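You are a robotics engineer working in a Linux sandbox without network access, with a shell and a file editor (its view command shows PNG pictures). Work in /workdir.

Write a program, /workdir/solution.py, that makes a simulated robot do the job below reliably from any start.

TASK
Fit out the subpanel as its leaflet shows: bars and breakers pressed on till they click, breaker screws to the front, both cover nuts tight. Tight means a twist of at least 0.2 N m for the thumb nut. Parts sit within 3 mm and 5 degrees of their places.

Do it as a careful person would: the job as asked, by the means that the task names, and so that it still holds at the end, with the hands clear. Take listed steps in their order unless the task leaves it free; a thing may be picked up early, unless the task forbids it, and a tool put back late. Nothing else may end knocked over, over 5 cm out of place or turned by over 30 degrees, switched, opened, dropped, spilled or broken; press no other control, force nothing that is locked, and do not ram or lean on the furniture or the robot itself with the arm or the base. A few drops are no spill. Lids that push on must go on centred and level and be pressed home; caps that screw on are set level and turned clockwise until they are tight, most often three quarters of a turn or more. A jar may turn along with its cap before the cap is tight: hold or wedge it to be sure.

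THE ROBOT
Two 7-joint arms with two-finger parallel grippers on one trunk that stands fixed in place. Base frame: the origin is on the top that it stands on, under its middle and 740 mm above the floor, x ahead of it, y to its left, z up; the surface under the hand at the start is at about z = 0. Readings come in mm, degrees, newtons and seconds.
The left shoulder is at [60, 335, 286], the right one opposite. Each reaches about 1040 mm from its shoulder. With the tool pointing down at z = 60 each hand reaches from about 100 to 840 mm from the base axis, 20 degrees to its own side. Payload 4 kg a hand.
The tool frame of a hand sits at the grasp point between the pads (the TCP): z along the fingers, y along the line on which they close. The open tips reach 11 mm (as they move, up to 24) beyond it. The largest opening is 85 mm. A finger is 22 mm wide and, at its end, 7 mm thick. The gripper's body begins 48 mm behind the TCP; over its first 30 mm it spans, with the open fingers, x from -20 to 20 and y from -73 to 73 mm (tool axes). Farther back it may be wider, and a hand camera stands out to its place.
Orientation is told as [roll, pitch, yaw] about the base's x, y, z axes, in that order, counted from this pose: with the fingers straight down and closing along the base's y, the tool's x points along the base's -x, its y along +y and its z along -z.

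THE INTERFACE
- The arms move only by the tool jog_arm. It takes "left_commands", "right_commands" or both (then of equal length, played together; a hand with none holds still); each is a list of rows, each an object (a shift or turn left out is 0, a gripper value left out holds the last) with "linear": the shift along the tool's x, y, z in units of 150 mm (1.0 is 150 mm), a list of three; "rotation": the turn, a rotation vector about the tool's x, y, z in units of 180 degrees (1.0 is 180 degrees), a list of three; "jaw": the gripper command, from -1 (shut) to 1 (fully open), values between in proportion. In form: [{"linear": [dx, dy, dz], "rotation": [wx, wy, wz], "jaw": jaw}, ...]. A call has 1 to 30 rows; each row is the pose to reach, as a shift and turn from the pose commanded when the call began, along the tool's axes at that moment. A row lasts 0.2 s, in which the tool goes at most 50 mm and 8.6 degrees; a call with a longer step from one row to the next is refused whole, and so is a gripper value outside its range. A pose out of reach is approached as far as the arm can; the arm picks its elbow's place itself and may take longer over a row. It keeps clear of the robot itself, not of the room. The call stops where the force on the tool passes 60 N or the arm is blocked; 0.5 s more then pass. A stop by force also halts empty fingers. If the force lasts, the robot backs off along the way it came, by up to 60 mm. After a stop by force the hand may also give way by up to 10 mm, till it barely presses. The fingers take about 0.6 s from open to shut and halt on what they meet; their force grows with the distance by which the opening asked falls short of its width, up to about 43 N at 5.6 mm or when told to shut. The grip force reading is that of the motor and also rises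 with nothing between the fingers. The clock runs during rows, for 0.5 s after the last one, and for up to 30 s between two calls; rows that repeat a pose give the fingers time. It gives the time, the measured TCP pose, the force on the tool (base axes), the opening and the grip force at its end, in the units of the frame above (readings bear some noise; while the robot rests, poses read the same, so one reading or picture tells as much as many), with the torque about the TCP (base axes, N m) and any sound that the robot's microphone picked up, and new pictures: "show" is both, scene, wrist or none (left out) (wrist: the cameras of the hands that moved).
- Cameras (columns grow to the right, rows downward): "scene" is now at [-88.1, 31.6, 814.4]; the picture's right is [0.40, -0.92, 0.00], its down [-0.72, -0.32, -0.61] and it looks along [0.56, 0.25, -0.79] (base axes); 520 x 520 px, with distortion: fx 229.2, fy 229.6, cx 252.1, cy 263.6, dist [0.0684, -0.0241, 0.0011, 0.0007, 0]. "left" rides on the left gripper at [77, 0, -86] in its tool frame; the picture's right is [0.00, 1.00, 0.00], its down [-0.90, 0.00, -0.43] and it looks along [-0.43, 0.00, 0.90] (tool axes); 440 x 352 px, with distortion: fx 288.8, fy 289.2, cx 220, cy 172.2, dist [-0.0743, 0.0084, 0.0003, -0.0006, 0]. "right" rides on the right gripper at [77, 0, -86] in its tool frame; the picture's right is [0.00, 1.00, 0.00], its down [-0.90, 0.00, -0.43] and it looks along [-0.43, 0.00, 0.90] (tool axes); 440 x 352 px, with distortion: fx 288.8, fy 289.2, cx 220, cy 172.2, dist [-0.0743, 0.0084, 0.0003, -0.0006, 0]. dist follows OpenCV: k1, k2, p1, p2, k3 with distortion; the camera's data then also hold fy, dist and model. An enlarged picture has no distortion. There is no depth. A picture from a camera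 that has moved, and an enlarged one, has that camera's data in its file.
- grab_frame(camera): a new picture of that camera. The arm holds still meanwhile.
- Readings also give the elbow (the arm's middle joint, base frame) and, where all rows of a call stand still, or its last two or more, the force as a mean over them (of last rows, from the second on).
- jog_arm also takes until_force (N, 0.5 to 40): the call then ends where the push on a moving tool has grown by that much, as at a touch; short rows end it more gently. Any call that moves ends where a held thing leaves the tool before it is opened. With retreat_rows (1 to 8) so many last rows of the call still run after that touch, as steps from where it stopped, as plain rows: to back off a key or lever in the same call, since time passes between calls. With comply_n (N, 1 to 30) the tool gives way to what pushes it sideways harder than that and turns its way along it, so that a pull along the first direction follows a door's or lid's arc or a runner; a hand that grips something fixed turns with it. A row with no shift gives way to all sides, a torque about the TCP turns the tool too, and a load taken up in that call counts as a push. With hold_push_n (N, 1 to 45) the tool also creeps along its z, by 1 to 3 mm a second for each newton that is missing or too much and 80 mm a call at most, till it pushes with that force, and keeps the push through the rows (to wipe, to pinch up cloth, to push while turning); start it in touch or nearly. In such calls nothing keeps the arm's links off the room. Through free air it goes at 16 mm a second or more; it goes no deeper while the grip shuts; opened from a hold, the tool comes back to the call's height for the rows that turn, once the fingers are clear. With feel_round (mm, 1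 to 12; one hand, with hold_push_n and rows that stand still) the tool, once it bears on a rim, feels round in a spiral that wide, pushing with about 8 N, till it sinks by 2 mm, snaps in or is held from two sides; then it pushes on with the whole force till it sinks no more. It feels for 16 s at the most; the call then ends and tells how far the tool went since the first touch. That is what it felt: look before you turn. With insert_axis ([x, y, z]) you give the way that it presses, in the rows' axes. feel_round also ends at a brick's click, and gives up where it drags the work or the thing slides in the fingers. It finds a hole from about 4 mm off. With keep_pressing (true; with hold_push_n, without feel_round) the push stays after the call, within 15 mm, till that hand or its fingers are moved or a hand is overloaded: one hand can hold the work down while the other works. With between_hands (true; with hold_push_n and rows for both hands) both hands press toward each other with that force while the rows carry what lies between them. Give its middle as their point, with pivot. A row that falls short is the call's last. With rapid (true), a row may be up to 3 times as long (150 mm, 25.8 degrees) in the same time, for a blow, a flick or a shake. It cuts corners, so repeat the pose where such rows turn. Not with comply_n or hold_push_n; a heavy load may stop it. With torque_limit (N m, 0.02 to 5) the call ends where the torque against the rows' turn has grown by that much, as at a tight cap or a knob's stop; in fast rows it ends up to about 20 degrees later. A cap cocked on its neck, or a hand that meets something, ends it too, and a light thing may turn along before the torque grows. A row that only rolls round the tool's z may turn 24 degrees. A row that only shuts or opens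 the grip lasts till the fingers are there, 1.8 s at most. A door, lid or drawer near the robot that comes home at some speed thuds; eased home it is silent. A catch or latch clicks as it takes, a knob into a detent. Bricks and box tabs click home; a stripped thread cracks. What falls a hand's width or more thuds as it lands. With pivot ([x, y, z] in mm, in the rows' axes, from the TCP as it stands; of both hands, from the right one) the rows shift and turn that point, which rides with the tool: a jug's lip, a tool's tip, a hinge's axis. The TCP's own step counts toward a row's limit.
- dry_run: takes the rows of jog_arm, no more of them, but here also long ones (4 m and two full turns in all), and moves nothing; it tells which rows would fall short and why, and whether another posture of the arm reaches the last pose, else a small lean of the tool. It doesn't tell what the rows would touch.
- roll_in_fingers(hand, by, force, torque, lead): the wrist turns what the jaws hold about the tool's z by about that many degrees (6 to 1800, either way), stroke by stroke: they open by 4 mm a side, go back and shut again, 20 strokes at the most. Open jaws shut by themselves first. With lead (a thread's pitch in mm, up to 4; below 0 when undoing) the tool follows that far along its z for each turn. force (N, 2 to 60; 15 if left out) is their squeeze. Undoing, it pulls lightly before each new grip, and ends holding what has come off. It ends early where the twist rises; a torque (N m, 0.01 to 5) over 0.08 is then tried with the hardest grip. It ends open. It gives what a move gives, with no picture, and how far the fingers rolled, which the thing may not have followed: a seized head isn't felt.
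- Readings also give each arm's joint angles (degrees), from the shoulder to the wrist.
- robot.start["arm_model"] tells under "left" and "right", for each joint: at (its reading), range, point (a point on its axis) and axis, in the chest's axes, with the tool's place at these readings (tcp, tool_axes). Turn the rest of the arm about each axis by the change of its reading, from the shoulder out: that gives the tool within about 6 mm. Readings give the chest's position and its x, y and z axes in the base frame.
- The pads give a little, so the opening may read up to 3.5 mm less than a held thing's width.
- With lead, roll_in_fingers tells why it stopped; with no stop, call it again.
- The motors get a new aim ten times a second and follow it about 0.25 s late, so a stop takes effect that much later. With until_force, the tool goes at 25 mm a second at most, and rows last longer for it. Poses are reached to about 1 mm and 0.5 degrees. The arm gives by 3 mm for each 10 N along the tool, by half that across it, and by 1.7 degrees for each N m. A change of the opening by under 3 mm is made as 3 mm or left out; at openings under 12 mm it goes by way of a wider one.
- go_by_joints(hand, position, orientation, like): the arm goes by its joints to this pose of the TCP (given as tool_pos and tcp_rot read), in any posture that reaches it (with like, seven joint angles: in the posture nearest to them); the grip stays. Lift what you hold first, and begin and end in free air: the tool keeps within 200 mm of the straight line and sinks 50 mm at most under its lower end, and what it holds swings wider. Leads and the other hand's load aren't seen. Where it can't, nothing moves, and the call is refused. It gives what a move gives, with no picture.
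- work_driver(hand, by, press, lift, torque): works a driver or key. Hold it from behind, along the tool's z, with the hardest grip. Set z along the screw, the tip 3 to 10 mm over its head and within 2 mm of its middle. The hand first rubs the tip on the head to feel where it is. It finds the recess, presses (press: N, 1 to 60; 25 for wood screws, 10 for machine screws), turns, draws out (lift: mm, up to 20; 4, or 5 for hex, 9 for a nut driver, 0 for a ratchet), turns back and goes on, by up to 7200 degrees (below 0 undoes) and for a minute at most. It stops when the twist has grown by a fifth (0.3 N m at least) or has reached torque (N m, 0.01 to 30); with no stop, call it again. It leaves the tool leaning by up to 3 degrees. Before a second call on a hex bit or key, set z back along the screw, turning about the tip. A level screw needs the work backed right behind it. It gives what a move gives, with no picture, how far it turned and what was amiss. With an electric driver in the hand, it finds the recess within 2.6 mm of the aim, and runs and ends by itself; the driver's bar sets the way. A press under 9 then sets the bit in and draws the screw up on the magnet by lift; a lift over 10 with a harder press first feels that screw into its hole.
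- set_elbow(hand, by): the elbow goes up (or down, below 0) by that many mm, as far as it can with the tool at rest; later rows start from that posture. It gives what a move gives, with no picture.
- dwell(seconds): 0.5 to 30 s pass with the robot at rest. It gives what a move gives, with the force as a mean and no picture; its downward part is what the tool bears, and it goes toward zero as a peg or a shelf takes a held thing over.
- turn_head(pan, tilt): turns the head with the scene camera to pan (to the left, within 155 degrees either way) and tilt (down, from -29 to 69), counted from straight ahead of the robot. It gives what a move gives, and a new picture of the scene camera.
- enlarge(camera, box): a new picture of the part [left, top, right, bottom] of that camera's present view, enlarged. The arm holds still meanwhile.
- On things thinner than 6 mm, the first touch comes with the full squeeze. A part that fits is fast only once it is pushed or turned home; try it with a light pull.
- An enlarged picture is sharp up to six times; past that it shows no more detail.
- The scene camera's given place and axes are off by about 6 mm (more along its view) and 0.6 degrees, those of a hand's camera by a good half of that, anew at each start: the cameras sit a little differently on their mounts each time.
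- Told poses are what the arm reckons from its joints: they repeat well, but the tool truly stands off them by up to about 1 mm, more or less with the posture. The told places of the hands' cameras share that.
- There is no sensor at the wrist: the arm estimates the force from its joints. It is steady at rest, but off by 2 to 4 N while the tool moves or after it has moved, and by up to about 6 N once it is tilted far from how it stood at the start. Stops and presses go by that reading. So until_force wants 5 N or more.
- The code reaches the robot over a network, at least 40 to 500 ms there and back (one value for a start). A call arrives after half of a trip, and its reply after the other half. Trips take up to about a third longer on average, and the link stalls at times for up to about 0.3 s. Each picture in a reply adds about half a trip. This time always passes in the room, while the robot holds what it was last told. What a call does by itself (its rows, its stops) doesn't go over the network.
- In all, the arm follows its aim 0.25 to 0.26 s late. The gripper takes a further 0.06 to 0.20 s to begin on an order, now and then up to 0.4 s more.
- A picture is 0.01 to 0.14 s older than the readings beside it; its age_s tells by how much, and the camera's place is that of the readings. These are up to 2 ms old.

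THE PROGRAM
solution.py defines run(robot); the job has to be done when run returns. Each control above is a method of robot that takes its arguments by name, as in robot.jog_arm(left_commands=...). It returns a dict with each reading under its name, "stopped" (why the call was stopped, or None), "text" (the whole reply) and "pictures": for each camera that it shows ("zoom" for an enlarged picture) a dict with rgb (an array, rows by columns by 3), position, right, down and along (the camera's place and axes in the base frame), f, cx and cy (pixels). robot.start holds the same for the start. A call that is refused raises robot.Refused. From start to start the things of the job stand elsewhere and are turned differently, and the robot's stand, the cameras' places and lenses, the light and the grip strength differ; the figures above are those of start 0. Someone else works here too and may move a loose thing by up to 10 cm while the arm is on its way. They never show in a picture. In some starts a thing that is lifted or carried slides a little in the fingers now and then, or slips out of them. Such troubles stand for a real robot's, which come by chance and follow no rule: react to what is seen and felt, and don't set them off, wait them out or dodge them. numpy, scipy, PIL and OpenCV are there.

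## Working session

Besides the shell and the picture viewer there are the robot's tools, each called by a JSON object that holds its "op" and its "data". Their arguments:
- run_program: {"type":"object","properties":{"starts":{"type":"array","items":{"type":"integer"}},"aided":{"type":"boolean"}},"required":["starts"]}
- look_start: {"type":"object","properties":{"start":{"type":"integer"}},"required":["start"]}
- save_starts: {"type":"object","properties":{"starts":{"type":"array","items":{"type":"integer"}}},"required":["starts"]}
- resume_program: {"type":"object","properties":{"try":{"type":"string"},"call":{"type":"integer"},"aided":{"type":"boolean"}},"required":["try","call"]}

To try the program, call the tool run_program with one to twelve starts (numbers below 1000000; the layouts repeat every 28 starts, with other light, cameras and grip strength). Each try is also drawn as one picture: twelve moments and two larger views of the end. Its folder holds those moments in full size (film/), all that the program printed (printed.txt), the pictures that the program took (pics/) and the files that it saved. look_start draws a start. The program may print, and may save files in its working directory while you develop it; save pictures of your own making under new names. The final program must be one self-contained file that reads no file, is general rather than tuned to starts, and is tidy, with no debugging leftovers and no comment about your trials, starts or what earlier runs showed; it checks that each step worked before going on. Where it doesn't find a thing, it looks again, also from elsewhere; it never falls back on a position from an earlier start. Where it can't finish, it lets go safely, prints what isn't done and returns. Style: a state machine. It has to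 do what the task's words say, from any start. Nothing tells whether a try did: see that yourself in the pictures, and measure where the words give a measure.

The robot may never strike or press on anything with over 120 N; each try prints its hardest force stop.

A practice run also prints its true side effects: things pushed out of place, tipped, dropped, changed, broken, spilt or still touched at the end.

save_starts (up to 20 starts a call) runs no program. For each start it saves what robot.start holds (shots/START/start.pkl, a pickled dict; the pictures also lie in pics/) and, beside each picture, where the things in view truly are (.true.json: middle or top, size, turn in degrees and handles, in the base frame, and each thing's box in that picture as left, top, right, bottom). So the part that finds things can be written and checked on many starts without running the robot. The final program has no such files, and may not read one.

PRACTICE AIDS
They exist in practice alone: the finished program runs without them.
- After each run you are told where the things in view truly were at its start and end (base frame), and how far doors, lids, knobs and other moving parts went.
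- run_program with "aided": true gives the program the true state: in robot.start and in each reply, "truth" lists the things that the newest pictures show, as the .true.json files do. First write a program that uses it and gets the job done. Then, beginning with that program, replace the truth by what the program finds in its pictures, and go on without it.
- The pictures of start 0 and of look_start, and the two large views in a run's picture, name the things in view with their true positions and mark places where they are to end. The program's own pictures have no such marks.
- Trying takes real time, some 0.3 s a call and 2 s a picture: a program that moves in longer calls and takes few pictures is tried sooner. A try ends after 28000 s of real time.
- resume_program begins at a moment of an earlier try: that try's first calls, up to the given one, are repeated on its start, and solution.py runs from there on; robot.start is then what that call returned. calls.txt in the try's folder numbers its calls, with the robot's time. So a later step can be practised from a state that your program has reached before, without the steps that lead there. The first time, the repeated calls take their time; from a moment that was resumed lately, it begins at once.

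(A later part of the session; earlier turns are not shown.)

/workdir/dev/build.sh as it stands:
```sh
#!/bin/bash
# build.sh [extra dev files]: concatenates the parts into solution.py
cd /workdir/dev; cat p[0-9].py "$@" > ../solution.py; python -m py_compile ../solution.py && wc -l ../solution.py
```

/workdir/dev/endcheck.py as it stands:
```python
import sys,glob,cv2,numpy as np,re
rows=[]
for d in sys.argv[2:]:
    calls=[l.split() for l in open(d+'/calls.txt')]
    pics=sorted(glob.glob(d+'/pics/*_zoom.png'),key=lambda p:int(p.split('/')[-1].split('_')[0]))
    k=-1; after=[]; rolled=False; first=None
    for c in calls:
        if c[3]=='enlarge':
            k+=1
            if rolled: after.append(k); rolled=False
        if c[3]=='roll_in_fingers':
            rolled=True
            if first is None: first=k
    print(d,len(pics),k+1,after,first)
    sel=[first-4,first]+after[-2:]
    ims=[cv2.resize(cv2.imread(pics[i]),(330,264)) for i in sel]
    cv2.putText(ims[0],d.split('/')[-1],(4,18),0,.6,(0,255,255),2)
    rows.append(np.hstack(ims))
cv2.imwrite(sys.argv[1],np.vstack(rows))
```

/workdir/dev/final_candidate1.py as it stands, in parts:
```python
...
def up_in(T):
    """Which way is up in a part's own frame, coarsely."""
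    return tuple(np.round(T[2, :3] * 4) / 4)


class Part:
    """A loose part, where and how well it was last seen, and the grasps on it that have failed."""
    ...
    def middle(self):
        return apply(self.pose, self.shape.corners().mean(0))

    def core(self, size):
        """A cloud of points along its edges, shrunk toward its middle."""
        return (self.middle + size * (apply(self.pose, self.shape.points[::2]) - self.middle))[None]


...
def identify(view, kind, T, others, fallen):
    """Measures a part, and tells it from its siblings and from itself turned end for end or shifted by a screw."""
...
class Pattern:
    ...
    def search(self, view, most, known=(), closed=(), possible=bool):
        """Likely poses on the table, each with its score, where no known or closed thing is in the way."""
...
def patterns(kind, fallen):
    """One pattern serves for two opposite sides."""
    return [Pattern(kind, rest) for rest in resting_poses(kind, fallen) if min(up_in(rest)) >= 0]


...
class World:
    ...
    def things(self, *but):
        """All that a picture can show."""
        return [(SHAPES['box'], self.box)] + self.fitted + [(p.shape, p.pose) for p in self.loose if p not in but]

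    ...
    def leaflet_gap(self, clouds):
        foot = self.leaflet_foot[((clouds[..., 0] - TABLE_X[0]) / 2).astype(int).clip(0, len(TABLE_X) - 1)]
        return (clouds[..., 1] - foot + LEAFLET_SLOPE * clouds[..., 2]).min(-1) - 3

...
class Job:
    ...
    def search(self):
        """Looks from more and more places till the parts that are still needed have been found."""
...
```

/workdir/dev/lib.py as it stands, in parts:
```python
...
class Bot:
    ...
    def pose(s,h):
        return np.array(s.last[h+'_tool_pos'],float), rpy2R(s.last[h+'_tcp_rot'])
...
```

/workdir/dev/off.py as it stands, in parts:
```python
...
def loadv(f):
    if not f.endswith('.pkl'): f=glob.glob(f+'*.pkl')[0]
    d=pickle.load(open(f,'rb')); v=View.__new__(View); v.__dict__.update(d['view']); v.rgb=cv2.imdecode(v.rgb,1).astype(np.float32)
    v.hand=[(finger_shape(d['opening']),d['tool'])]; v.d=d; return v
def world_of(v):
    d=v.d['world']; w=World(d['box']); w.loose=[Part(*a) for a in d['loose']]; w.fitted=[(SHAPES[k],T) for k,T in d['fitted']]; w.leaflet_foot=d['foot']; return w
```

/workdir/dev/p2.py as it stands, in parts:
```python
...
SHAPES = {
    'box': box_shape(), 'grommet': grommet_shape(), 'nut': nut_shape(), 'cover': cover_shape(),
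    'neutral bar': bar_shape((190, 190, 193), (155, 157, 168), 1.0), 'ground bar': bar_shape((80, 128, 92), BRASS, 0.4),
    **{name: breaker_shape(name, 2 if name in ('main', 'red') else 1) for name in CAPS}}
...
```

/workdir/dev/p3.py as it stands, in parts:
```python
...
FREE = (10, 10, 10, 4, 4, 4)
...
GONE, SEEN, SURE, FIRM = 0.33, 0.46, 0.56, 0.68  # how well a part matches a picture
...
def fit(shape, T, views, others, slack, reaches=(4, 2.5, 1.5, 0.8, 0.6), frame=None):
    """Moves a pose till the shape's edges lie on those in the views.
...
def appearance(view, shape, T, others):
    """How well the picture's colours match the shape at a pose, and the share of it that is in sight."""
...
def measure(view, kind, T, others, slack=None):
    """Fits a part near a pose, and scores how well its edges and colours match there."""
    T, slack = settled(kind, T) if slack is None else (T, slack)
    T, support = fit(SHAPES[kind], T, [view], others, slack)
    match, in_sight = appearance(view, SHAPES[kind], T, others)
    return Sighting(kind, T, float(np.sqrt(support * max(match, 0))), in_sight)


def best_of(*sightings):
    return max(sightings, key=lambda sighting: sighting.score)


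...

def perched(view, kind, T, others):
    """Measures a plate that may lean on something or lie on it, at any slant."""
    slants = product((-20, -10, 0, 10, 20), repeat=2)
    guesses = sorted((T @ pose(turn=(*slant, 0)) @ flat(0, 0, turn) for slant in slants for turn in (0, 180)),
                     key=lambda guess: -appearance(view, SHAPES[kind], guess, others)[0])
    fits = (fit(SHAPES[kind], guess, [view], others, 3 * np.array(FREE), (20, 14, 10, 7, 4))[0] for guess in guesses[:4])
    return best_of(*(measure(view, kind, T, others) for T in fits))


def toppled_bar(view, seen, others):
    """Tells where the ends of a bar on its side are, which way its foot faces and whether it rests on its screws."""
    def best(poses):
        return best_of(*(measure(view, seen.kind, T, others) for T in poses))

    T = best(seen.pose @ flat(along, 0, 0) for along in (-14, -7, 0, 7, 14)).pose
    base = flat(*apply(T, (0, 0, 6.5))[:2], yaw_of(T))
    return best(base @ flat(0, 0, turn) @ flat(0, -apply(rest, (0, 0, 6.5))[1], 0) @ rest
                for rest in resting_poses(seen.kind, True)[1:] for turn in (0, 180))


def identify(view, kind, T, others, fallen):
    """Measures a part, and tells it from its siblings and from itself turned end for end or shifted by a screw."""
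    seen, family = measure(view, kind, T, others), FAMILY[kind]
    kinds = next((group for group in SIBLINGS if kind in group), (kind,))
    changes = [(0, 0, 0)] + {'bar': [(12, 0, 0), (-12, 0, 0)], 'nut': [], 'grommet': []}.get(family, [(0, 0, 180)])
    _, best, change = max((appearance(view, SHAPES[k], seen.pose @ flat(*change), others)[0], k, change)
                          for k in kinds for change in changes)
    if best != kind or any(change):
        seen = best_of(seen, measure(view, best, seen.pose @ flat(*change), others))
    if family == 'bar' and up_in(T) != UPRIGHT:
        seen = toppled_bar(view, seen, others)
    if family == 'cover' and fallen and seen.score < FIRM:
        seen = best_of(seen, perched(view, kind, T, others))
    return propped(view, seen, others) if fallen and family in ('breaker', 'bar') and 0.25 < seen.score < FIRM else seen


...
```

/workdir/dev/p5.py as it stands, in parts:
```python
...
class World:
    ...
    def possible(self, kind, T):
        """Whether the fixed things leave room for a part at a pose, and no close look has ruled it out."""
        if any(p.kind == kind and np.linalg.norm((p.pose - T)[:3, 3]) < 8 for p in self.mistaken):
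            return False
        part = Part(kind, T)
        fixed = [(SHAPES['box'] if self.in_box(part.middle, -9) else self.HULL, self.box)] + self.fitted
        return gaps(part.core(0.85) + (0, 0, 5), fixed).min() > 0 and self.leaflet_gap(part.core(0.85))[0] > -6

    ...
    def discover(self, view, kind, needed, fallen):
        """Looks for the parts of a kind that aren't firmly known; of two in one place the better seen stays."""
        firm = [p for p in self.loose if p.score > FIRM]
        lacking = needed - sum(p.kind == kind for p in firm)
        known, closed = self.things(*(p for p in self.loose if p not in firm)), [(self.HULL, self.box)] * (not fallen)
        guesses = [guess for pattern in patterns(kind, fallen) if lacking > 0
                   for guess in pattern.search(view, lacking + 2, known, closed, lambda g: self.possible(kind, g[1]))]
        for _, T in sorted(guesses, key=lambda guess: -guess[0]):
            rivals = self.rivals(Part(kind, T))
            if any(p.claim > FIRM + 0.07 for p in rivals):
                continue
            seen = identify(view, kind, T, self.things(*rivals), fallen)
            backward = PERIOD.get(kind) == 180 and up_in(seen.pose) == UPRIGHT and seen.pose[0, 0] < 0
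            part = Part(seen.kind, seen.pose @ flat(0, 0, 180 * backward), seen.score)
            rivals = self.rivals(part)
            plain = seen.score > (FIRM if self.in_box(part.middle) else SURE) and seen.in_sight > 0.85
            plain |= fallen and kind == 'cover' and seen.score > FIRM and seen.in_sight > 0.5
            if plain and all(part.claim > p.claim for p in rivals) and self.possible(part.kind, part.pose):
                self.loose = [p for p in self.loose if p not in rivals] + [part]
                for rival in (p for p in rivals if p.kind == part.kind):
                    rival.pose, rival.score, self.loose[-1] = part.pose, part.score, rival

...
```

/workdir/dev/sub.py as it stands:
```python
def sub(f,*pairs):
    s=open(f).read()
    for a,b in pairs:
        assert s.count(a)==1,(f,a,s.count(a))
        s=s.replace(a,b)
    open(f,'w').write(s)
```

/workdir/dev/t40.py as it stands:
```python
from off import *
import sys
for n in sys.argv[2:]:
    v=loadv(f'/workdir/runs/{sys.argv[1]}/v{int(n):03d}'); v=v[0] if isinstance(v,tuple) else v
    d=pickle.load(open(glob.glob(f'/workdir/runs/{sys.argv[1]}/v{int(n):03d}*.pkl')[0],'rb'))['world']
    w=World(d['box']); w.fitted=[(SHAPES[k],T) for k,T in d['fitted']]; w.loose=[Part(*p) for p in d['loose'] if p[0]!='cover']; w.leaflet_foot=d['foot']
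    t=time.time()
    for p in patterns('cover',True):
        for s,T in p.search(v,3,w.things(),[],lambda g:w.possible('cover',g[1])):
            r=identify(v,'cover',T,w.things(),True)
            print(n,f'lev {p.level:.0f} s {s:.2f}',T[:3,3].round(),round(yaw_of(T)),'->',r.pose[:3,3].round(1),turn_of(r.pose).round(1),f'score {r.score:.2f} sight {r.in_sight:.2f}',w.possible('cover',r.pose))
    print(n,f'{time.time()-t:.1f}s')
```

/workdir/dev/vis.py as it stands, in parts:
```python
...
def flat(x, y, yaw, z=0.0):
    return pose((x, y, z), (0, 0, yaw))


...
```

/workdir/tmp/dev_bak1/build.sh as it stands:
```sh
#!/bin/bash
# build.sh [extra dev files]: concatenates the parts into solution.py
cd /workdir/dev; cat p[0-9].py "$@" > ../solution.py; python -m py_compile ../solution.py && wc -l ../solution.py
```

```bash
cd /workdir; grep "take_in" runs/037_start3/log.txt | sed -n 2,6p | cut -c1-150; cd dev; python t40.py 037_start3 4 5 6 7 8 | cut -c1-150; python - <<'E'
import cv2,numpy as np,glob
f=sorted(glob.glob('/workdir/runs/037_start3/v0*_search.jpg'))[:3]
cv2.imwrite('/workdir/tmp/c.png',np.hstack([cv2.resize(cv2.imread(p),(330,264)) for p in f]))
E
```

```text
     take_in v004_search 10.6s fallen=True new ['nut [293. 338.  13.] -26 up-0.0 s0.73'] gone ['nut [413. 427.  -0.] -0 up1.0 s0.45'] missing {'cover'
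     take_in v005_search 7.3s fallen=True new ['nut [335. 384.   3.] -27 up0.8 s0.64'] gone ['nut [293. 336.  13.] -26 up-0.0 s0.61'] missing {'cover'
     take_in v006_search 8.5s fallen=True new ['nut [413. 426.  -0.] 0 up1.0 s0.88'] gone ['nut [339. 382.  13.] -20 up0.0 s0.64'] missing {'cover': 1
     take_in v007_search 5.6s fallen=True new [] gone [] missing {'cover': 1}
     take_in v008_search 2.0s fallen=True new [] gone [] missing {'cover': 1}
4 lev 2 s 0.53 [287. 451.   0.] -111 -> [312.9 442.6  45.7] [   4.7   11.5 -118.6] score 0.31 sight 0.71 True
4 lev 42 s 0.55 [311. 443.  40.] -117 -> [310.  443.9  38.5] [  -3.8   11.3 -117. ] score 0.32 sight 0.76 True
4 lev 82 s 0.48 [323. 431.  80.] -117 -> [315.6 438.2  59. ] [  15.7   16.8 -120.2] score 0.33 sight 0.62 True
4 6.5s
5 lev 2 s 0.45 [295. 459.   0.] -114 -> [311.3 446.2  23.7] [  21.1  -12.2 -117.4] score 0.30 sight 0.56 True
5 lev 42 s 0.52 [315. 447.  40.] -117 -> [311.8 444.   36. ] [   3.8    7.1 -118.4] score 0.33 sight 0.65 True
5 4.0s
6 lev 2 s 0.47 [279. 431.   0.] -109 -> [345.5 465.3  52.7] [  37.4  -27.5 -121.6] score 0.35 sight 0.18 True
6 lev 42 s 0.55 [311. 459.  40.] -114 -> [342.5 464.8  48.2] [  35.9  -27.9 -120.3] score 0.44 sight 0.18 True
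6 lev 82 s 0.45 [331. 467.  80.] -117 -> [334.1 468.8 101.4] [  -1.    -4.5 -116.3] score 0.37 sight 0.16 True
6 4.2s
7 lev 2 s 0.50 [292. 451.   0.] -114 -> [309.7 445.   -1.1] [  18.2  -23.7 -116.5] score 0.59 sight 0.50 True
7 lev 42 s 0.49 [316. 446.  40.] -117 -> [312.3 443.5  34.7] [   5.6    5.8 -118.9] score 0.46 sight 0.40 True
7 lev 82 s 0.41 [335. 443.  80.] -117 -> [319.4 442.5  46.5] [  13.3    5.  -120.8] score 0.46 sight 0.41 True
7 4.5s
8 1.6s
```

View /workdir/tmp/c.png

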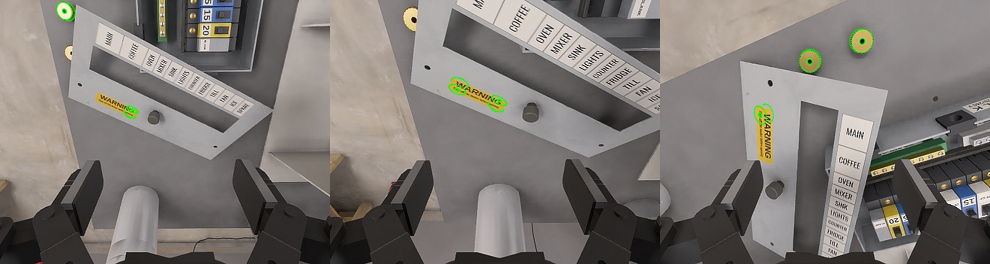

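```bash
cd /workdir/dev; python - <<'E'
import re
s=open('p3.py').read()
a=s.index('def perched('); b=s.index('def toppled_bar(')
s=s[:a]+'''def perched_cover(view, T, others):
    """Measures a cover that may lean on something or lie on it, from a pose that has its yellow label about right."""
    shape, label = SHAPES['cover'], np.array([72, 55.3, 2.3])
    turns = product(range(-36, 37, 12), range(-20, 21, 10), (0, 180))
    guesses = sorted((T @ pose(label, (a, b, 0)) @ flat(0, 0, turn) @ pose(-label) for a, b, turn in turns),
                     key=lambda guess: -appearance(view, shape, guess, others)[0])
    fits = (fit(shape, guess, [view], others, 3 * np.array(FREE), (20, 14, 10, 7, 4))[0] for guess in guesses[:4])
    return best_of(*(measure(view, 'cover', T, others) for T in fits))


'''+s[b:]
s=s.replace("perched(view, kind, T, others))","perched_cover(view, T, others))")
open('p3.py','w').write(s)
E
python t40.py 037_start3 4 5 6 7 | cut -c1-130; python t40.py 035_start3 4 5 | cut -c1-130;  python t40.py 036_start3 7 | cut -c1-130
```

```text
4 lev 2 s 0.53 [287. 451.   0.] -111 -> [330.3 271.3  37.7] [-21.9 -13.5  62.2] score 0.83 sight 1.00 True
4 lev 42 s 0.55 [311. 443.  40.] -117 -> [305.4 445.5  -8.3] [  15.7  -25.3 -114.7] score 0.56 sight 0.61 True
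4 lev 82 s 0.48 [323. 431.  80.] -117 -> [305.7 445.7  -7.9] [  16.1  -25.1 -115. ] score 0.56 sight 0.61 True
4 7.0s
5 lev 2 s 0.45 [295. 459.   0.] -114 -> [330.6 271.6  37.8] [-21.9 -13.5  62.2] score 0.82 sight 0.77 True
5 lev 42 s 0.52 [315. 447.  40.] -117 -> [322.8 447.6  18.1] [  26.7  -21.8 -121.5] score 0.48 sight 0.49 True
5 4.3s
6 lev 2 s 0.47 [279. 431.   0.] -109 -> [284.3 422.4 -39.1] [  -5.2  -33.6 -104.9] score 0.51 sight 0.15 True
6 lev 42 s 0.55 [311. 459.  40.] -114 -> [360.4 464.2  56.2] [  46.9  -36.6 -124.6] score 0.35 sight 0.11 True
6 lev 82 s 0.45 [331. 467.  80.] -117 -> [334.1 468.8 101.4] [  -1.    -4.5 -116.3] score 0.37 sight 0.16 True
6 4.9s
7 lev 2 s 0.50 [292. 451.   0.] -114 -> [309.8 445.   -1.1] [  18.2  -23.7 -116.5] score 0.59 sight 0.51 True
7 lev 42 s 0.49 [316. 446.  40.] -117 -> [309.8 444.8  -1.6] [  18.3  -24.4 -116.2] score 0.58 sight 0.50 True
7 lev 82 s 0.41 [335. 443.  80.] -117 -> [309.7 445.   -1.1] [  18.2  -23.7 -116.5] score 0.59 sight 0.50 True
7 5.2s
4 lev 82 s 0.54 [536. 226.  80.] 6 -> [538.3 226.4  75.3] [-9.5  0.3  3.8] score 0.84 sight 0.74 True
4 lev 82 s 0.46 [660. 354.  80.] -170 -> [538.3 226.4  75.3] [-9.5  0.3  3.8] score 0.83 sight 0.74 True
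4 5.5s
5 lev 82 s 0.53 [540. 226.  80.] 3 -> [538.1 225.2  75.2] [-9.3  0.2  3.8] score 0.82 sight 0.55 True
5 lev 82 s 0.49 [680. 342.  80.] 180 -> [538.1 225.3  75.2] [-9.4  0.3  3.8] score 0.82 sight 0.55 True
5 3.5s
7 lev 82 s 0.51 [475. 244.  80.] 24 -> [479.3 248.3  70.6] [-11.6   3.2  21.7] score 0.81 sight 0.84 True
7 lev 82 s 0.41 [571. 404.  80.] -159 -> [479.3 248.4  70.6] [-11.6   3.2  21.7] score 0.81 sight 0.84 True
7 5.3s
```

```bash
cd /workdir/dev; python - <<'E'
s=open('p3.py').read()
a=s.index('def perched_cover('); b=s.index('def toppled_bar(')
s=s[:a]+'''def perched_cover(view, seen, others):
    """Tries whether a cover that matches poorly, but for its yellow label, leans on something or lies on it."""
    shape, label, guesses = SHAPES['cover'], np.array([72, 55.3, 2.3]), []
    for turn in (0, 180):
        slanted = (seen.pose @ pose(label, (*slant, 0)) @ flat(0, 0, turn) @ pose(-label)
                   for slant in product(range(-36, 37, 12), range(-20, 21, 10)))
        guesses += sorted(slanted, key=lambda T: -appearance(view, shape, T, others)[0])[:3]
    fits = (fit(shape, T, [view], others, 3 * np.array(FREE), (20, 14, 10, 7, 4))[0] for T in guesses)
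    best = best_of(*(measure(view, 'cover', T, others) for T in fits))
    return best if best.score > FIRM else seen


'''+s[b:]
s=s.replace("seen = best_of(seen, perched_cover(view, T, others))","seen = perched_cover(view, seen, others)")
open('p3.py','w').write(s)
E
python t40.py 037_start3 4 5 7 | cut -c1-130; python t40.py 035_start3 4 5 | cut -c1-130; ./build.sh d1.py d5.py
```

```text
4 lev 2 s 0.53 [287. 451.   0.] -111 -> [330.3 271.3  37.7] [-21.9 -13.5  62.2] score 0.83 sight 1.00 True
4 lev 42 s 0.55 [311. 443.  40.] -117 -> [330.3 271.3  37.7] [-21.9 -13.5  62.2] score 0.83 sight 1.00 True
4 lev 82 s 0.48 [323. 431.  80.] -117 -> [330.3 271.3  37.7] [-21.9 -13.5  62.2] score 0.83 sight 1.00 True
4 7.7s
5 lev 2 s 0.45 [295. 459.   0.] -114 -> [330.6 271.6  37.8] [-21.9 -13.5  62.2] score 0.82 sight 0.77 True
5 lev 42 s 0.52 [315. 447.  40.] -117 -> [330.6 271.6  37.8] [-21.9 -13.5  62.2] score 0.82 sight 0.77 True
5 4.6s
7 lev 2 s 0.50 [292. 451.   0.] -114 -> [330.8 270.3  38.5] [-22.1 -13.6  62.2] score 0.79 sight 0.60 True
7 lev 42 s 0.49 [316. 446.  40.] -117 -> [330.8 270.3  38.5] [-22.1 -13.6  62.2] score 0.79 sight 0.60 True
7 lev 82 s 0.41 [335. 443.  80.] -117 -> [334.2 448.6  78.7] [   1.4    0.5 -117.2] score 0.33 sight 0.35 True
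7 5.6s
4 lev 82 s 0.54 [536. 226.  80.] 6 -> [538.3 226.4  75.3] [-9.5  0.3  3.8] score 0.84 sight 0.74 True
4 lev 82 s 0.46 [660. 354.  80.] -170 -> [538.3 226.4  75.3] [-9.5  0.3  3.8] score 0.83 sight 0.74 True
4 5.6s
5 lev 82 s 0.53 [540. 226.  80.] 3 -> [538.1 225.2  75.2] [-9.3  0.2  3.8] score 0.82 sight 0.55 True
5 lev 82 s 0.49 [680. 342.  80.] 180 -> [538.1 225.3  75.2] [-9.4  0.3  3.8] score 0.82 sight 0.55 True
5 3.8s
1915 ../solution.py
```

{"op": "resume_program", "data": {"try": "028_start3", "call": 483}}

```text
start 3: the program ran to its end; ended at 1481 s after 228 calls; force stops 0; side effects: none; picture: runs/038_start3/film.png
truly, at the start (base frame, mm): cable grommet middle [669.0, 432.0, 14.0], turned 162.0 degrees; cable grommet middle [602.0, 409.0, 14.0], turned -171.0 degrees; cable grommet middle [546.0, 427.0, 14.0], turned 170.0 degrees; subpanel cover middle [264.0, 274.0, 12.0], turned -97.0 degrees; neutral bar middle [462.0, 345.0, 12.0], turned -161.0 degrees; ground bar middle [612.0, 334.0, 12.0], turned 174.0 degrees; main breaker middle [760.0, 103.0, 34.0], turned -180.0 degrees; red double breaker middle [843.0, 387.0, 34.0], turned 166.0 degrees; yellow breaker middle [882.0, 276.0, 34.0], turned -180.0 degrees; yellow breaker middle [769.0, 367.0, 34.0], turned 154.0 degrees; white breaker middle [972.0, 122.0, 34.0], turned 165.0 degrees; blue breaker middle [772.0, 213.0, 34.0], turned 169.0 degrees; white breaker middle [921.0, 362.0, 34.0], turned -176.0 degrees; yellow breaker middle [828.0, 153.0, 34.0], turned 161.0 degrees; blue breaker middle [972.0, 257.0, 34.0], turned 166.0 degrees; blue breaker middle [894.0, 105.0, 34.0], turned -167.0 degrees
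truly, at the end (base frame, mm): cable grommet middle [440.0, 303.0, 42.0], turned -180.0 degrees; cable grommet middle [550.0, 303.0, 42.0], turned -180.0 degrees; cable grommet middle [660.0, 303.0, 42.0], turned -180.0 degrees; subpanel cover middle [360.0, 272.0, 49.0], turned -121.0 degrees; neutral bar middle [615.0, 268.0, 34.0], turned -180.0 degrees; ground bar middle [485.0, 268.0, 34.0], turned -180.0 degrees; main breaker middle [664.0, 193.0, 48.0], turned 180.0 degrees; red double breaker middle [626.0, 193.0, 48.0], turned 180.0 degrees; yellow breaker middle [502.0, 193.0, 48.0], turned -180.0 degrees; yellow breaker middle [598.0, 193.0, 48.0], turned 180.0 degrees; white breaker middle [522.0, 193.0, 48.0], turned -180.0 degrees; blue breaker middle [541.0, 193.0, 48.0], turned -180.0 degrees; white breaker middle [560.0, 193.0, 48.0], turned -180.0 degrees; yellow breaker middle [579.0, 193.0, 48.0], turned 180.0 degrees; blue breaker middle [464.0, 193.0, 48.0], turned -180.0 degrees; blue breaker middle [483.0, 193.0, 48.0], turned 180.0 degrees
[drop 0.25 call 15 view 3] Trouble in carry: forced
[drop 0.4 call 32 view 6] Trouble in carry: forced
[step 18 call 97 view 27] Trouble in choose: no cover was found that can be grasped
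[step 18 call 162 view 48] Trouble in choose: no cover was found that can be grasped
[step 18 call 227 view 69] Trouble in choose: no cover was found that can be grasped
Not done: cover, nut, nut
robot time 1481 real 600 cpu 252 views 69 calls 228
```

```bash
cd /workdir; grep "take_in" runs/038_start3/log.txt | sed -n 2,7p | cut -c1-170; cd dev; python t40.py 038_start3 7 8 9 10 | cut -c1-130; python - <<'E'
import cv2,numpy as np,glob
f=sorted(glob.glob('/workdir/runs/038_start3/v0*_search.jpg'))[1:4]
cv2.imwrite('/workdir/tmp/c.png',np.hstack([cv2.resize(cv2.imread(p),(330,264)) for p in f]))
E
```

```text
     take_in v004_search 10.3s fallen=True new ['cover [333. 271.  39.] 63 up0.9 s0.81'] gone [] missing {}
     take_in v005_inspect 0.5s fallen=True new [] gone [] missing {}
     take_in v007_search 10.2s fallen=True new ['nut [351. 328.  13.] 148 up-0.0 s0.70', 'nut [366. 388.  13.] 155 up0.0 s0.68'] gone ['nut [477. 427.   0.] -6 up1.0 s0.5
     take_in v008_search 9.0s fallen=True new ['nut [477. 425.  -0.] -0 up1.0 s0.77', 'nut [335. 337.  13.] 147 up0.0 s0.73'] gone ['nut [378. 380.   3.] -31 up0.8 s0.66'
     take_in v009_search 8.7s fallen=True new ['nut [376. 386.   3.] 65 up0.8 s0.67'] gone ['nut [335. 337.  13.] 147 up0.0 s0.32'] missing {'cover': 1}
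     take_in v010_search 8.3s fallen=True new ['nut [336. 338.  13.] 148 up0.0 s0.73'] gone ['nut [366. 389.  13.] -28 up-0.0 s0.66'] missing {'cover': 1}
7 lev 2 s 0.53 [343. 451.   0.] -118 -> [366.2 269.8  38.4] [-22.7 -12.8  58. ] score 0.77 sight 0.91 False
7 lev 42 s 0.56 [355. 443.  40.] -120 -> [366.2 269.8  38.5] [-22.7 -12.8  58. ] score 0.77 sight 0.91 False
7 lev 82 s 0.48 [363. 431.  80.] -120 -> [366.2 269.8  38.4] [-22.7 -12.8  58. ] score 0.77 sight 0.91 False
7 8.2s
8 lev 42 s 0.52 [356. 442.  40.] -120 -> [365.9 268.6  38.4] [-22.7 -13.   57.9] score 0.81 sight 0.63 False
8 lev 82 s 0.45 [367. 439.  80.] -117 -> [368.3 440.4  77.2] [   0.7    0.4 -118.2] score 0.19 sight 0.47 True
8 4.8s
9 lev 2 s 0.46 [339. 447.   0.] -115 -> [346.8 451.5  -0. ] [   0.    0. -119.] score 0.20 sight 0.42 True
9 lev 42 s 0.59 [355. 455.  40.] -120 -> [366.2 269.2  38.3] [-22.7 -12.6  58. ] score 0.81 sight 0.94 False
9 lev 82 s 0.47 [369. 465.  80.] -122 -> [366.2 269.2  38.3] [-22.7 -12.6  58. ] score 0.81 sight 0.94 False
9 6.3s
10 lev 2 s 0.41 [331. 443.   0.] -115 -> [366.4 269.9  38. ] [-22.6 -12.8  57.9] score 0.78 sight 0.49 False
10 lev 42 s 0.55 [355. 443.  40.] -120 -> [366.4 269.9  38. ] [-22.6 -12.8  57.9] score 0.78 sight 0.49 False
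10 lev 82 s 0.43 [371. 439.  80.] -123 -> [366.4 269.9  38.1] [-22.6 -12.8  57.9] score 0.80 sight 0.49 False
10 6.3s
```

View /workdir/tmp/c.png

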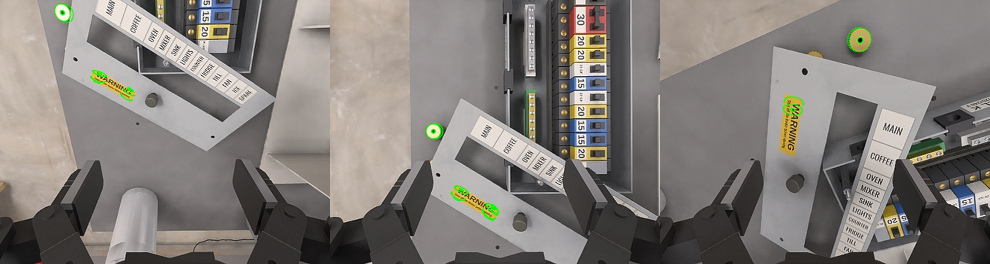

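```bash
cd /workdir/dev; python - <<'E'
from sub import sub
sub('p5.py',
("""            plain |= fallen and kind == 'cover' and seen.score > FIRM and seen.in_sight > 0.5
            if plain and all(part.claim > p.claim for p in rivals) and self.possible(part.kind, part.pose):
""","""            perched = fallen and kind == 'cover' and seen.score > FIRM and seen.in_sight > 0.5
            if (perched or plain and self.possible(part.kind, part.pose)) and all(part.claim > p.claim for p in rivals):
"""))
E
python mk5.py ../runs/028_start3/v098_inspect.pkl "[0.25,0.4,0.65,0.5]"; ./build.sh d1.py d5.py
```

```text
1915 ../solution.py
```

{"op": "resume_program", "data": {"try": "028_start3", "call": 483}}

```text
start 3: the program ran to its end; ended at 1467 s after 251 calls; force stops 0; side effects: none; picture: runs/039_start3/film.png
truly, at the start (base frame, mm): cable grommet middle [669.0, 432.0, 14.0], turned 162.0 degrees; cable grommet middle [602.0, 409.0, 14.0], turned -171.0 degrees; cable grommet middle [546.0, 427.0, 14.0], turned 170.0 degrees; subpanel cover middle [264.0, 274.0, 12.0], turned -97.0 degrees; neutral bar middle [462.0, 345.0, 12.0], turned -161.0 degrees; ground bar middle [612.0, 334.0, 12.0], turned 174.0 degrees; main breaker middle [760.0, 103.0, 34.0], turned -180.0 degrees; red double breaker middle [843.0, 387.0, 34.0], turned 166.0 degrees; yellow breaker middle [882.0, 276.0, 34.0], turned -180.0 degrees; yellow breaker middle [769.0, 367.0, 34.0], turned 154.0 degrees; white breaker middle [972.0, 122.0, 34.0], turned 165.0 degrees; blue breaker middle [772.0, 213.0, 34.0], turned 169.0 degrees; white breaker middle [921.0, 362.0, 34.0], turned -176.0 degrees; yellow breaker middle [828.0, 153.0, 34.0], turned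 161.0 degrees; blue breaker middle [972.0, 257.0, 34.0], turned 166.0 degrees; blue breaker middle [894.0, 105.0, 34.0], turned -167.0 degrees
truly, at the end (base frame, mm): cable grommet middle [440.0, 303.0, 42.0], turned -180.0 degrees; cable grommet middle [550.0, 303.0, 42.0], turned 180.0 degrees; cable grommet middle [660.0, 303.0, 42.0], turned -180.0 degrees; subpanel cover middle [550.0, 215.0, 68.0], turned -180.0 degrees; neutral bar middle [615.0, 268.0, 34.0], turned -180.0 degrees; ground bar middle [485.0, 268.0, 34.0], turned -180.0 degrees; main breaker middle [664.0, 193.0, 48.0], turned 180.0 degrees; red double breaker middle [626.0, 193.0, 48.0], turned 180.0 degrees; yellow breaker middle [502.0, 193.0, 48.0], turned -180.0 degrees; yellow breaker middle [598.0, 193.0, 48.0], turned 180.0 degrees; white breaker middle [522.0, 193.0, 48.0], turned -180.0 degrees; blue breaker middle [541.0, 193.0, 48.0], turned -180.0 degrees; white breaker middle [560.0, 193.0, 48.0], turned -180.0 degrees; yellow breaker middle [579.0, 193.0, 48.0], turned 180.0 degrees; blue breaker middle [464.0, 193.0, 48.0], turned -180.0 degrees; blue breaker middle [483.0, 193.0, 48.0], turned 180.0 degrees
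[drop 0.25 call 14 view 3] Trouble in carry: forced
[drop 0.4 call 31 view 6] Trouble in carry: forced
[drop 0.65 call 193 view 56] Trouble in carry: forced
[drop 0.5 call 210 view 59] Trouble in carry: forced
Not done: nut, nut
robot time 1467 real 543 cpu 185 views 70 calls 251
```

```bash
cd /workdir; grep "^[a-z]\|take_in\|confirm cover" runs/039_start3/log.txt | awk '/v007/{f=1} /v057/{f=0} f' | grep -v "new \[\] gone \[\]" | cut -c1-175 | head -24
```

```text
     take_in v007_search 7.9s fallen=True new ['cover [367. 269.  39.] 62 up0.9 s0.80'] gone ['nut [413. 427.  -0.] -0 up1.0 s0.00'] missing {'nut': 1}
     take_in v018_search 3.3s fallen=True new ['nut [712. 485.  13.] -91 up-0.0 s0.58'] gone [] missing {}
choose [cover #18] t=1030 effort=3
inspect [cover #18] t=1030 effort=4
     confirm cover [368.2 268.9] -> cover score 0.84 sight 0.51 moved [-0.6  2.5 -2.4][ 0.5 -0.3 -0.3] True 
     take_in v019_inspect 3.3s fallen=True new [] gone ['nut [712. 485.  13.] -91 up-0.0 s0.29'] missing {'nut': 1}
search [cover #18] t=1038 effort=4
     confirm cover [366.9 269. ] -> cover score 0.87 sight 0.59 moved [ 0.3 -2.8  2.4][-0.3  0.4  0.5] True 
     take_in v030_search 3.2s fallen=True new ['nut [713. 485.  13.] -90 up-0.0 s0.58'] gone [] missing {}
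choose [cover #18] t=1121 effort=4
inspect [cover #18] t=1121 effort=5
     confirm cover [368.3 268.5] -> cover score 0.84 sight 0.50 moved [-0.5  3.1 -3.7][ 0.6 -0.4 -0.5] True 
     take_in v031_inspect 3.3s fallen=True new ['cover [367. 269.  38.] 62 up0.9 s0.84'] gone ['nut [713. 485.  13.] -90 up-0.0 s0.27'] missing {'nut': 1}
search [cover #18] t=1129 effort=5
     confirm cover [366.8 268.9] -> cover score 0.87 sight 0.61 moved [ 0.3 -2.2  1.9][-0.2  0.3  0.4] True 
     take_in v042_search 3.3s fallen=True new ['nut [708. 485.  13.] -91 up-0.0 s0.59'] gone [] missing {}
choose [cover #18] t=1214 effort=5
inspect [cover #18] t=1214 effort=6
     confirm cover [367.9 268.6] -> cover score 0.82 sight 0.52 moved [-0.3  2.6 -3. ][ 0.5 -0.3 -0.4] True 
     take_in v043_inspect 3.2s fallen=True new [] gone ['nut [708. 485.  13.] -91 up-0.0 s0.25'] missing {'nut': 1}
search [cover #18] t=1221 effort=6
     confirm cover [367.  269.1] -> cover score 0.88 sight 0.61 moved [ 0.2 -2.3  2.1][-0.2  0.3  0.4] True 
     take_in v054_search 3.8s fallen=True new ['nut [715. 485.  13.] -89 up-0.0 s0.57'] gone [] missing {}
choose [cover #18] t=1308 effort=6
```

```bash
cd /workdir/dev; awk 'length > 120 {print FILENAME":"FNR": "length}' p[0-9].py; cp p*.py ../bak/; ./build.sh d1.py; python -u mock.py 0 7 0.1 0.05 2>&1 | tail -3 | cut -c1-160
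```

```text
1889 ../solution.py
[step 6 call 447 view 121] Trouble in choose: no main was found that can be grasped
Not done: main, red, yellow, yellow, white, blue, white, yellow, blue, blue, yellow, blank, cover, nut, nut
robot time 896 real 344 cpu 432 views 121 calls 448
```

```bash
cd /workdir/dev; f=$(ls -t log.txt /tmp/mock*/log.txt ../tmp/log.txt ../tmp/*/log.txt 2>/dev/null | head -1); echo $f; grep -n "chdir\|argv" mock.py | cut -c1-220; grep "^[a-z]\|take_in\|confirm main\|TROUBLE\|plan" $f | awk '/\[main/{f=1} f' | grep -v "new \[\] gone \[\]" | cut -c1-190 | head -24
```

```text
/tmp/mock7/log.txt
4:os.system('rm -rf /tmp/mock%s'%sys.argv[2]); os.makedirs('/tmp/mock%s'%sys.argv[2],exist_ok=True); os.chdir('/tmp/mock%s'%sys.argv[2])
7:rng=np.random.default_rng(int(sys.argv[2])); PD,PJ=[float(x) for x in (sys.argv[3:]+['0','0'])[:2]]
8:w=pickle.load(open(sorted(glob.glob(f'/workdir/runs/020_start{sys.argv[1]}/v*_inspect.pkl'))[0],'rb'))['world']
choose [main #6] t=496 effort=0
     plan fit main [734.4 125.8  -0. ] yaw 3 w 44/58 spin 3 lean [ 0.2 -4.9] to [663.2 191.7]
inspect [main #6] t=496 effort=1
     confirm main [734.4 125.8] -> main score 0.92 sight 1.00 moved [-0.2 -0.3  0.1][ 0.1 -0.1  0.1] True 
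choose [main #6] t=498 effort=1
     plan fit main [734.3 125.5   0.1] yaw 3 w 44/58 spin 3 lean [ 0.4 -5. ] to [663.2 191.7]
grasp [main #6] t=498 effort=2
carry [main #6] t=508 effort=2
  TROUBLE the held thing left the tool
recover [main #6] t=514 effort=5
search [main #6] t=516 effort=5
choose [main #6] t=640 effort=5
  TROUBLE no main was found that can be grasped
recover [main #6] t=640 effort=21
search [main #6] t=640 effort=21
choose [main #6] t=766 effort=21
  TROUBLE no main was found that can be grasped
recover [main #6] t=766 effort=37
search [main #6] t=766 effort=37
choose [main #6] t=892 effort=37
  TROUBLE no main was found that can be grasped
give_up [main #6] t=892 effort=53
finish [main #6] t=892 effort=53
```

```bash
cd /workdir/dev; grep -n -A7 "def drop\|mock drop" mock.py | cut -c1-260 | head -22; python - <<'E'
import cv2,numpy as np,glob
f=sorted(glob.glob('/tmp/mock7/v*_search.jpg'))
f=[p for p in f if int(p.split('/v')[-1][:3])>58][:3]
cv2.imwrite('/workdir/tmp/c.png',np.hstack([cv2.resize(cv2.imread(p),(330,264)) for p in f])); print(f)
E
```

```text
57:                    print('  mock drop',p.kind,p.pose[2,:3].round(1)); return s.reply('the held thing left the tool')
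58-            elif j.move and j.move.purpose=='stroke' and s.w==0 and np.linalg.norm((s.aim-j.move.part.pose@j.move.grasp)[:2,3])<6:
59-                pen=(j.move.part.pose@j.move.grasp)[2,3]-s.aim[2,3]
60-                if pen>0 and np.linalg.norm(d[:2,3])>1 and not until_force: min(s.parts,key=lambda p:np.linalg.norm(p.middle-j.move.part.middle)).pose=j.move.goal
61-            pen=max(pen,0); s.tool=raised(s.aim,pen)
62-            if s.held and pen>0 and s.F>0: s.tool[:2,3]=xy
63-            xy=s.tool[:2,3]; s.F=1.5*pen; s.follow()
64-            if 'jaw' in r:
['/tmp/mock7/v059_search.jpg', '/tmp/mock7/v060_search.jpg', '/tmp/mock7/v061_search.jpg']
```

View /workdir/tmp/c.png

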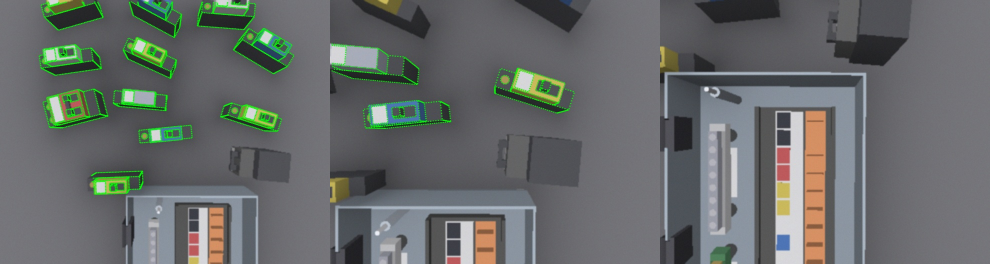

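```bash
cd /workdir/dev; cat > t41.py <<'E'
import off,sys
G=off.__dict__
if sys.argv[1]=='old': exec(compile(open('final_candidate1.py').read(),'old','exec'),G)
from off import *
v=loadv('/tmp/mock7/v060'); w=world_of(v)
for p in patterns('main',True):
    for s,T in p.search(v,3,w.things(),[],bool)[:2]:
        r=identify(v,'main',T,w.things(),True); q=Part(r.kind,r.pose)
        print(sys.argv[1],f'lev {p.level:.0f} s {s:.2f}',r.kind,q.middle.round(),up_in(r.pose)[1],f'score {r.score:.2f} sight {r.in_sight:.2f}',w.possible(r.kind,r.pose),w.leaflet_gap(q.core(.85)).round(1))
E
python t41.py old; python t41.py new
```

```text
old lev 58 s 0.43 main [839. 301.  33.] 0.0 score 0.22 sight 0.63 True [222.2]
old lev 37 s 0.42 main [870. 117.  19.] -0.0 score 0.20 sight 0.87 True [21.1]
old lev 75 s 0.55 main [762. 107.  35.] 0.75 score 0.66 sight 0.92 True [39.6]
new lev 58 s 0.43 main [839. 301.  33.] 0.0 score 0.22 sight 0.63 True [222.2]
new lev 37 s 0.42 main [870. 117.  19.] -0.0 score 0.20 sight 0.87 True [21.1]
new lev 75 s 0.55 main [762. 107.  35.] 0.75 score 0.66 sight 0.92 True [39.6]
```

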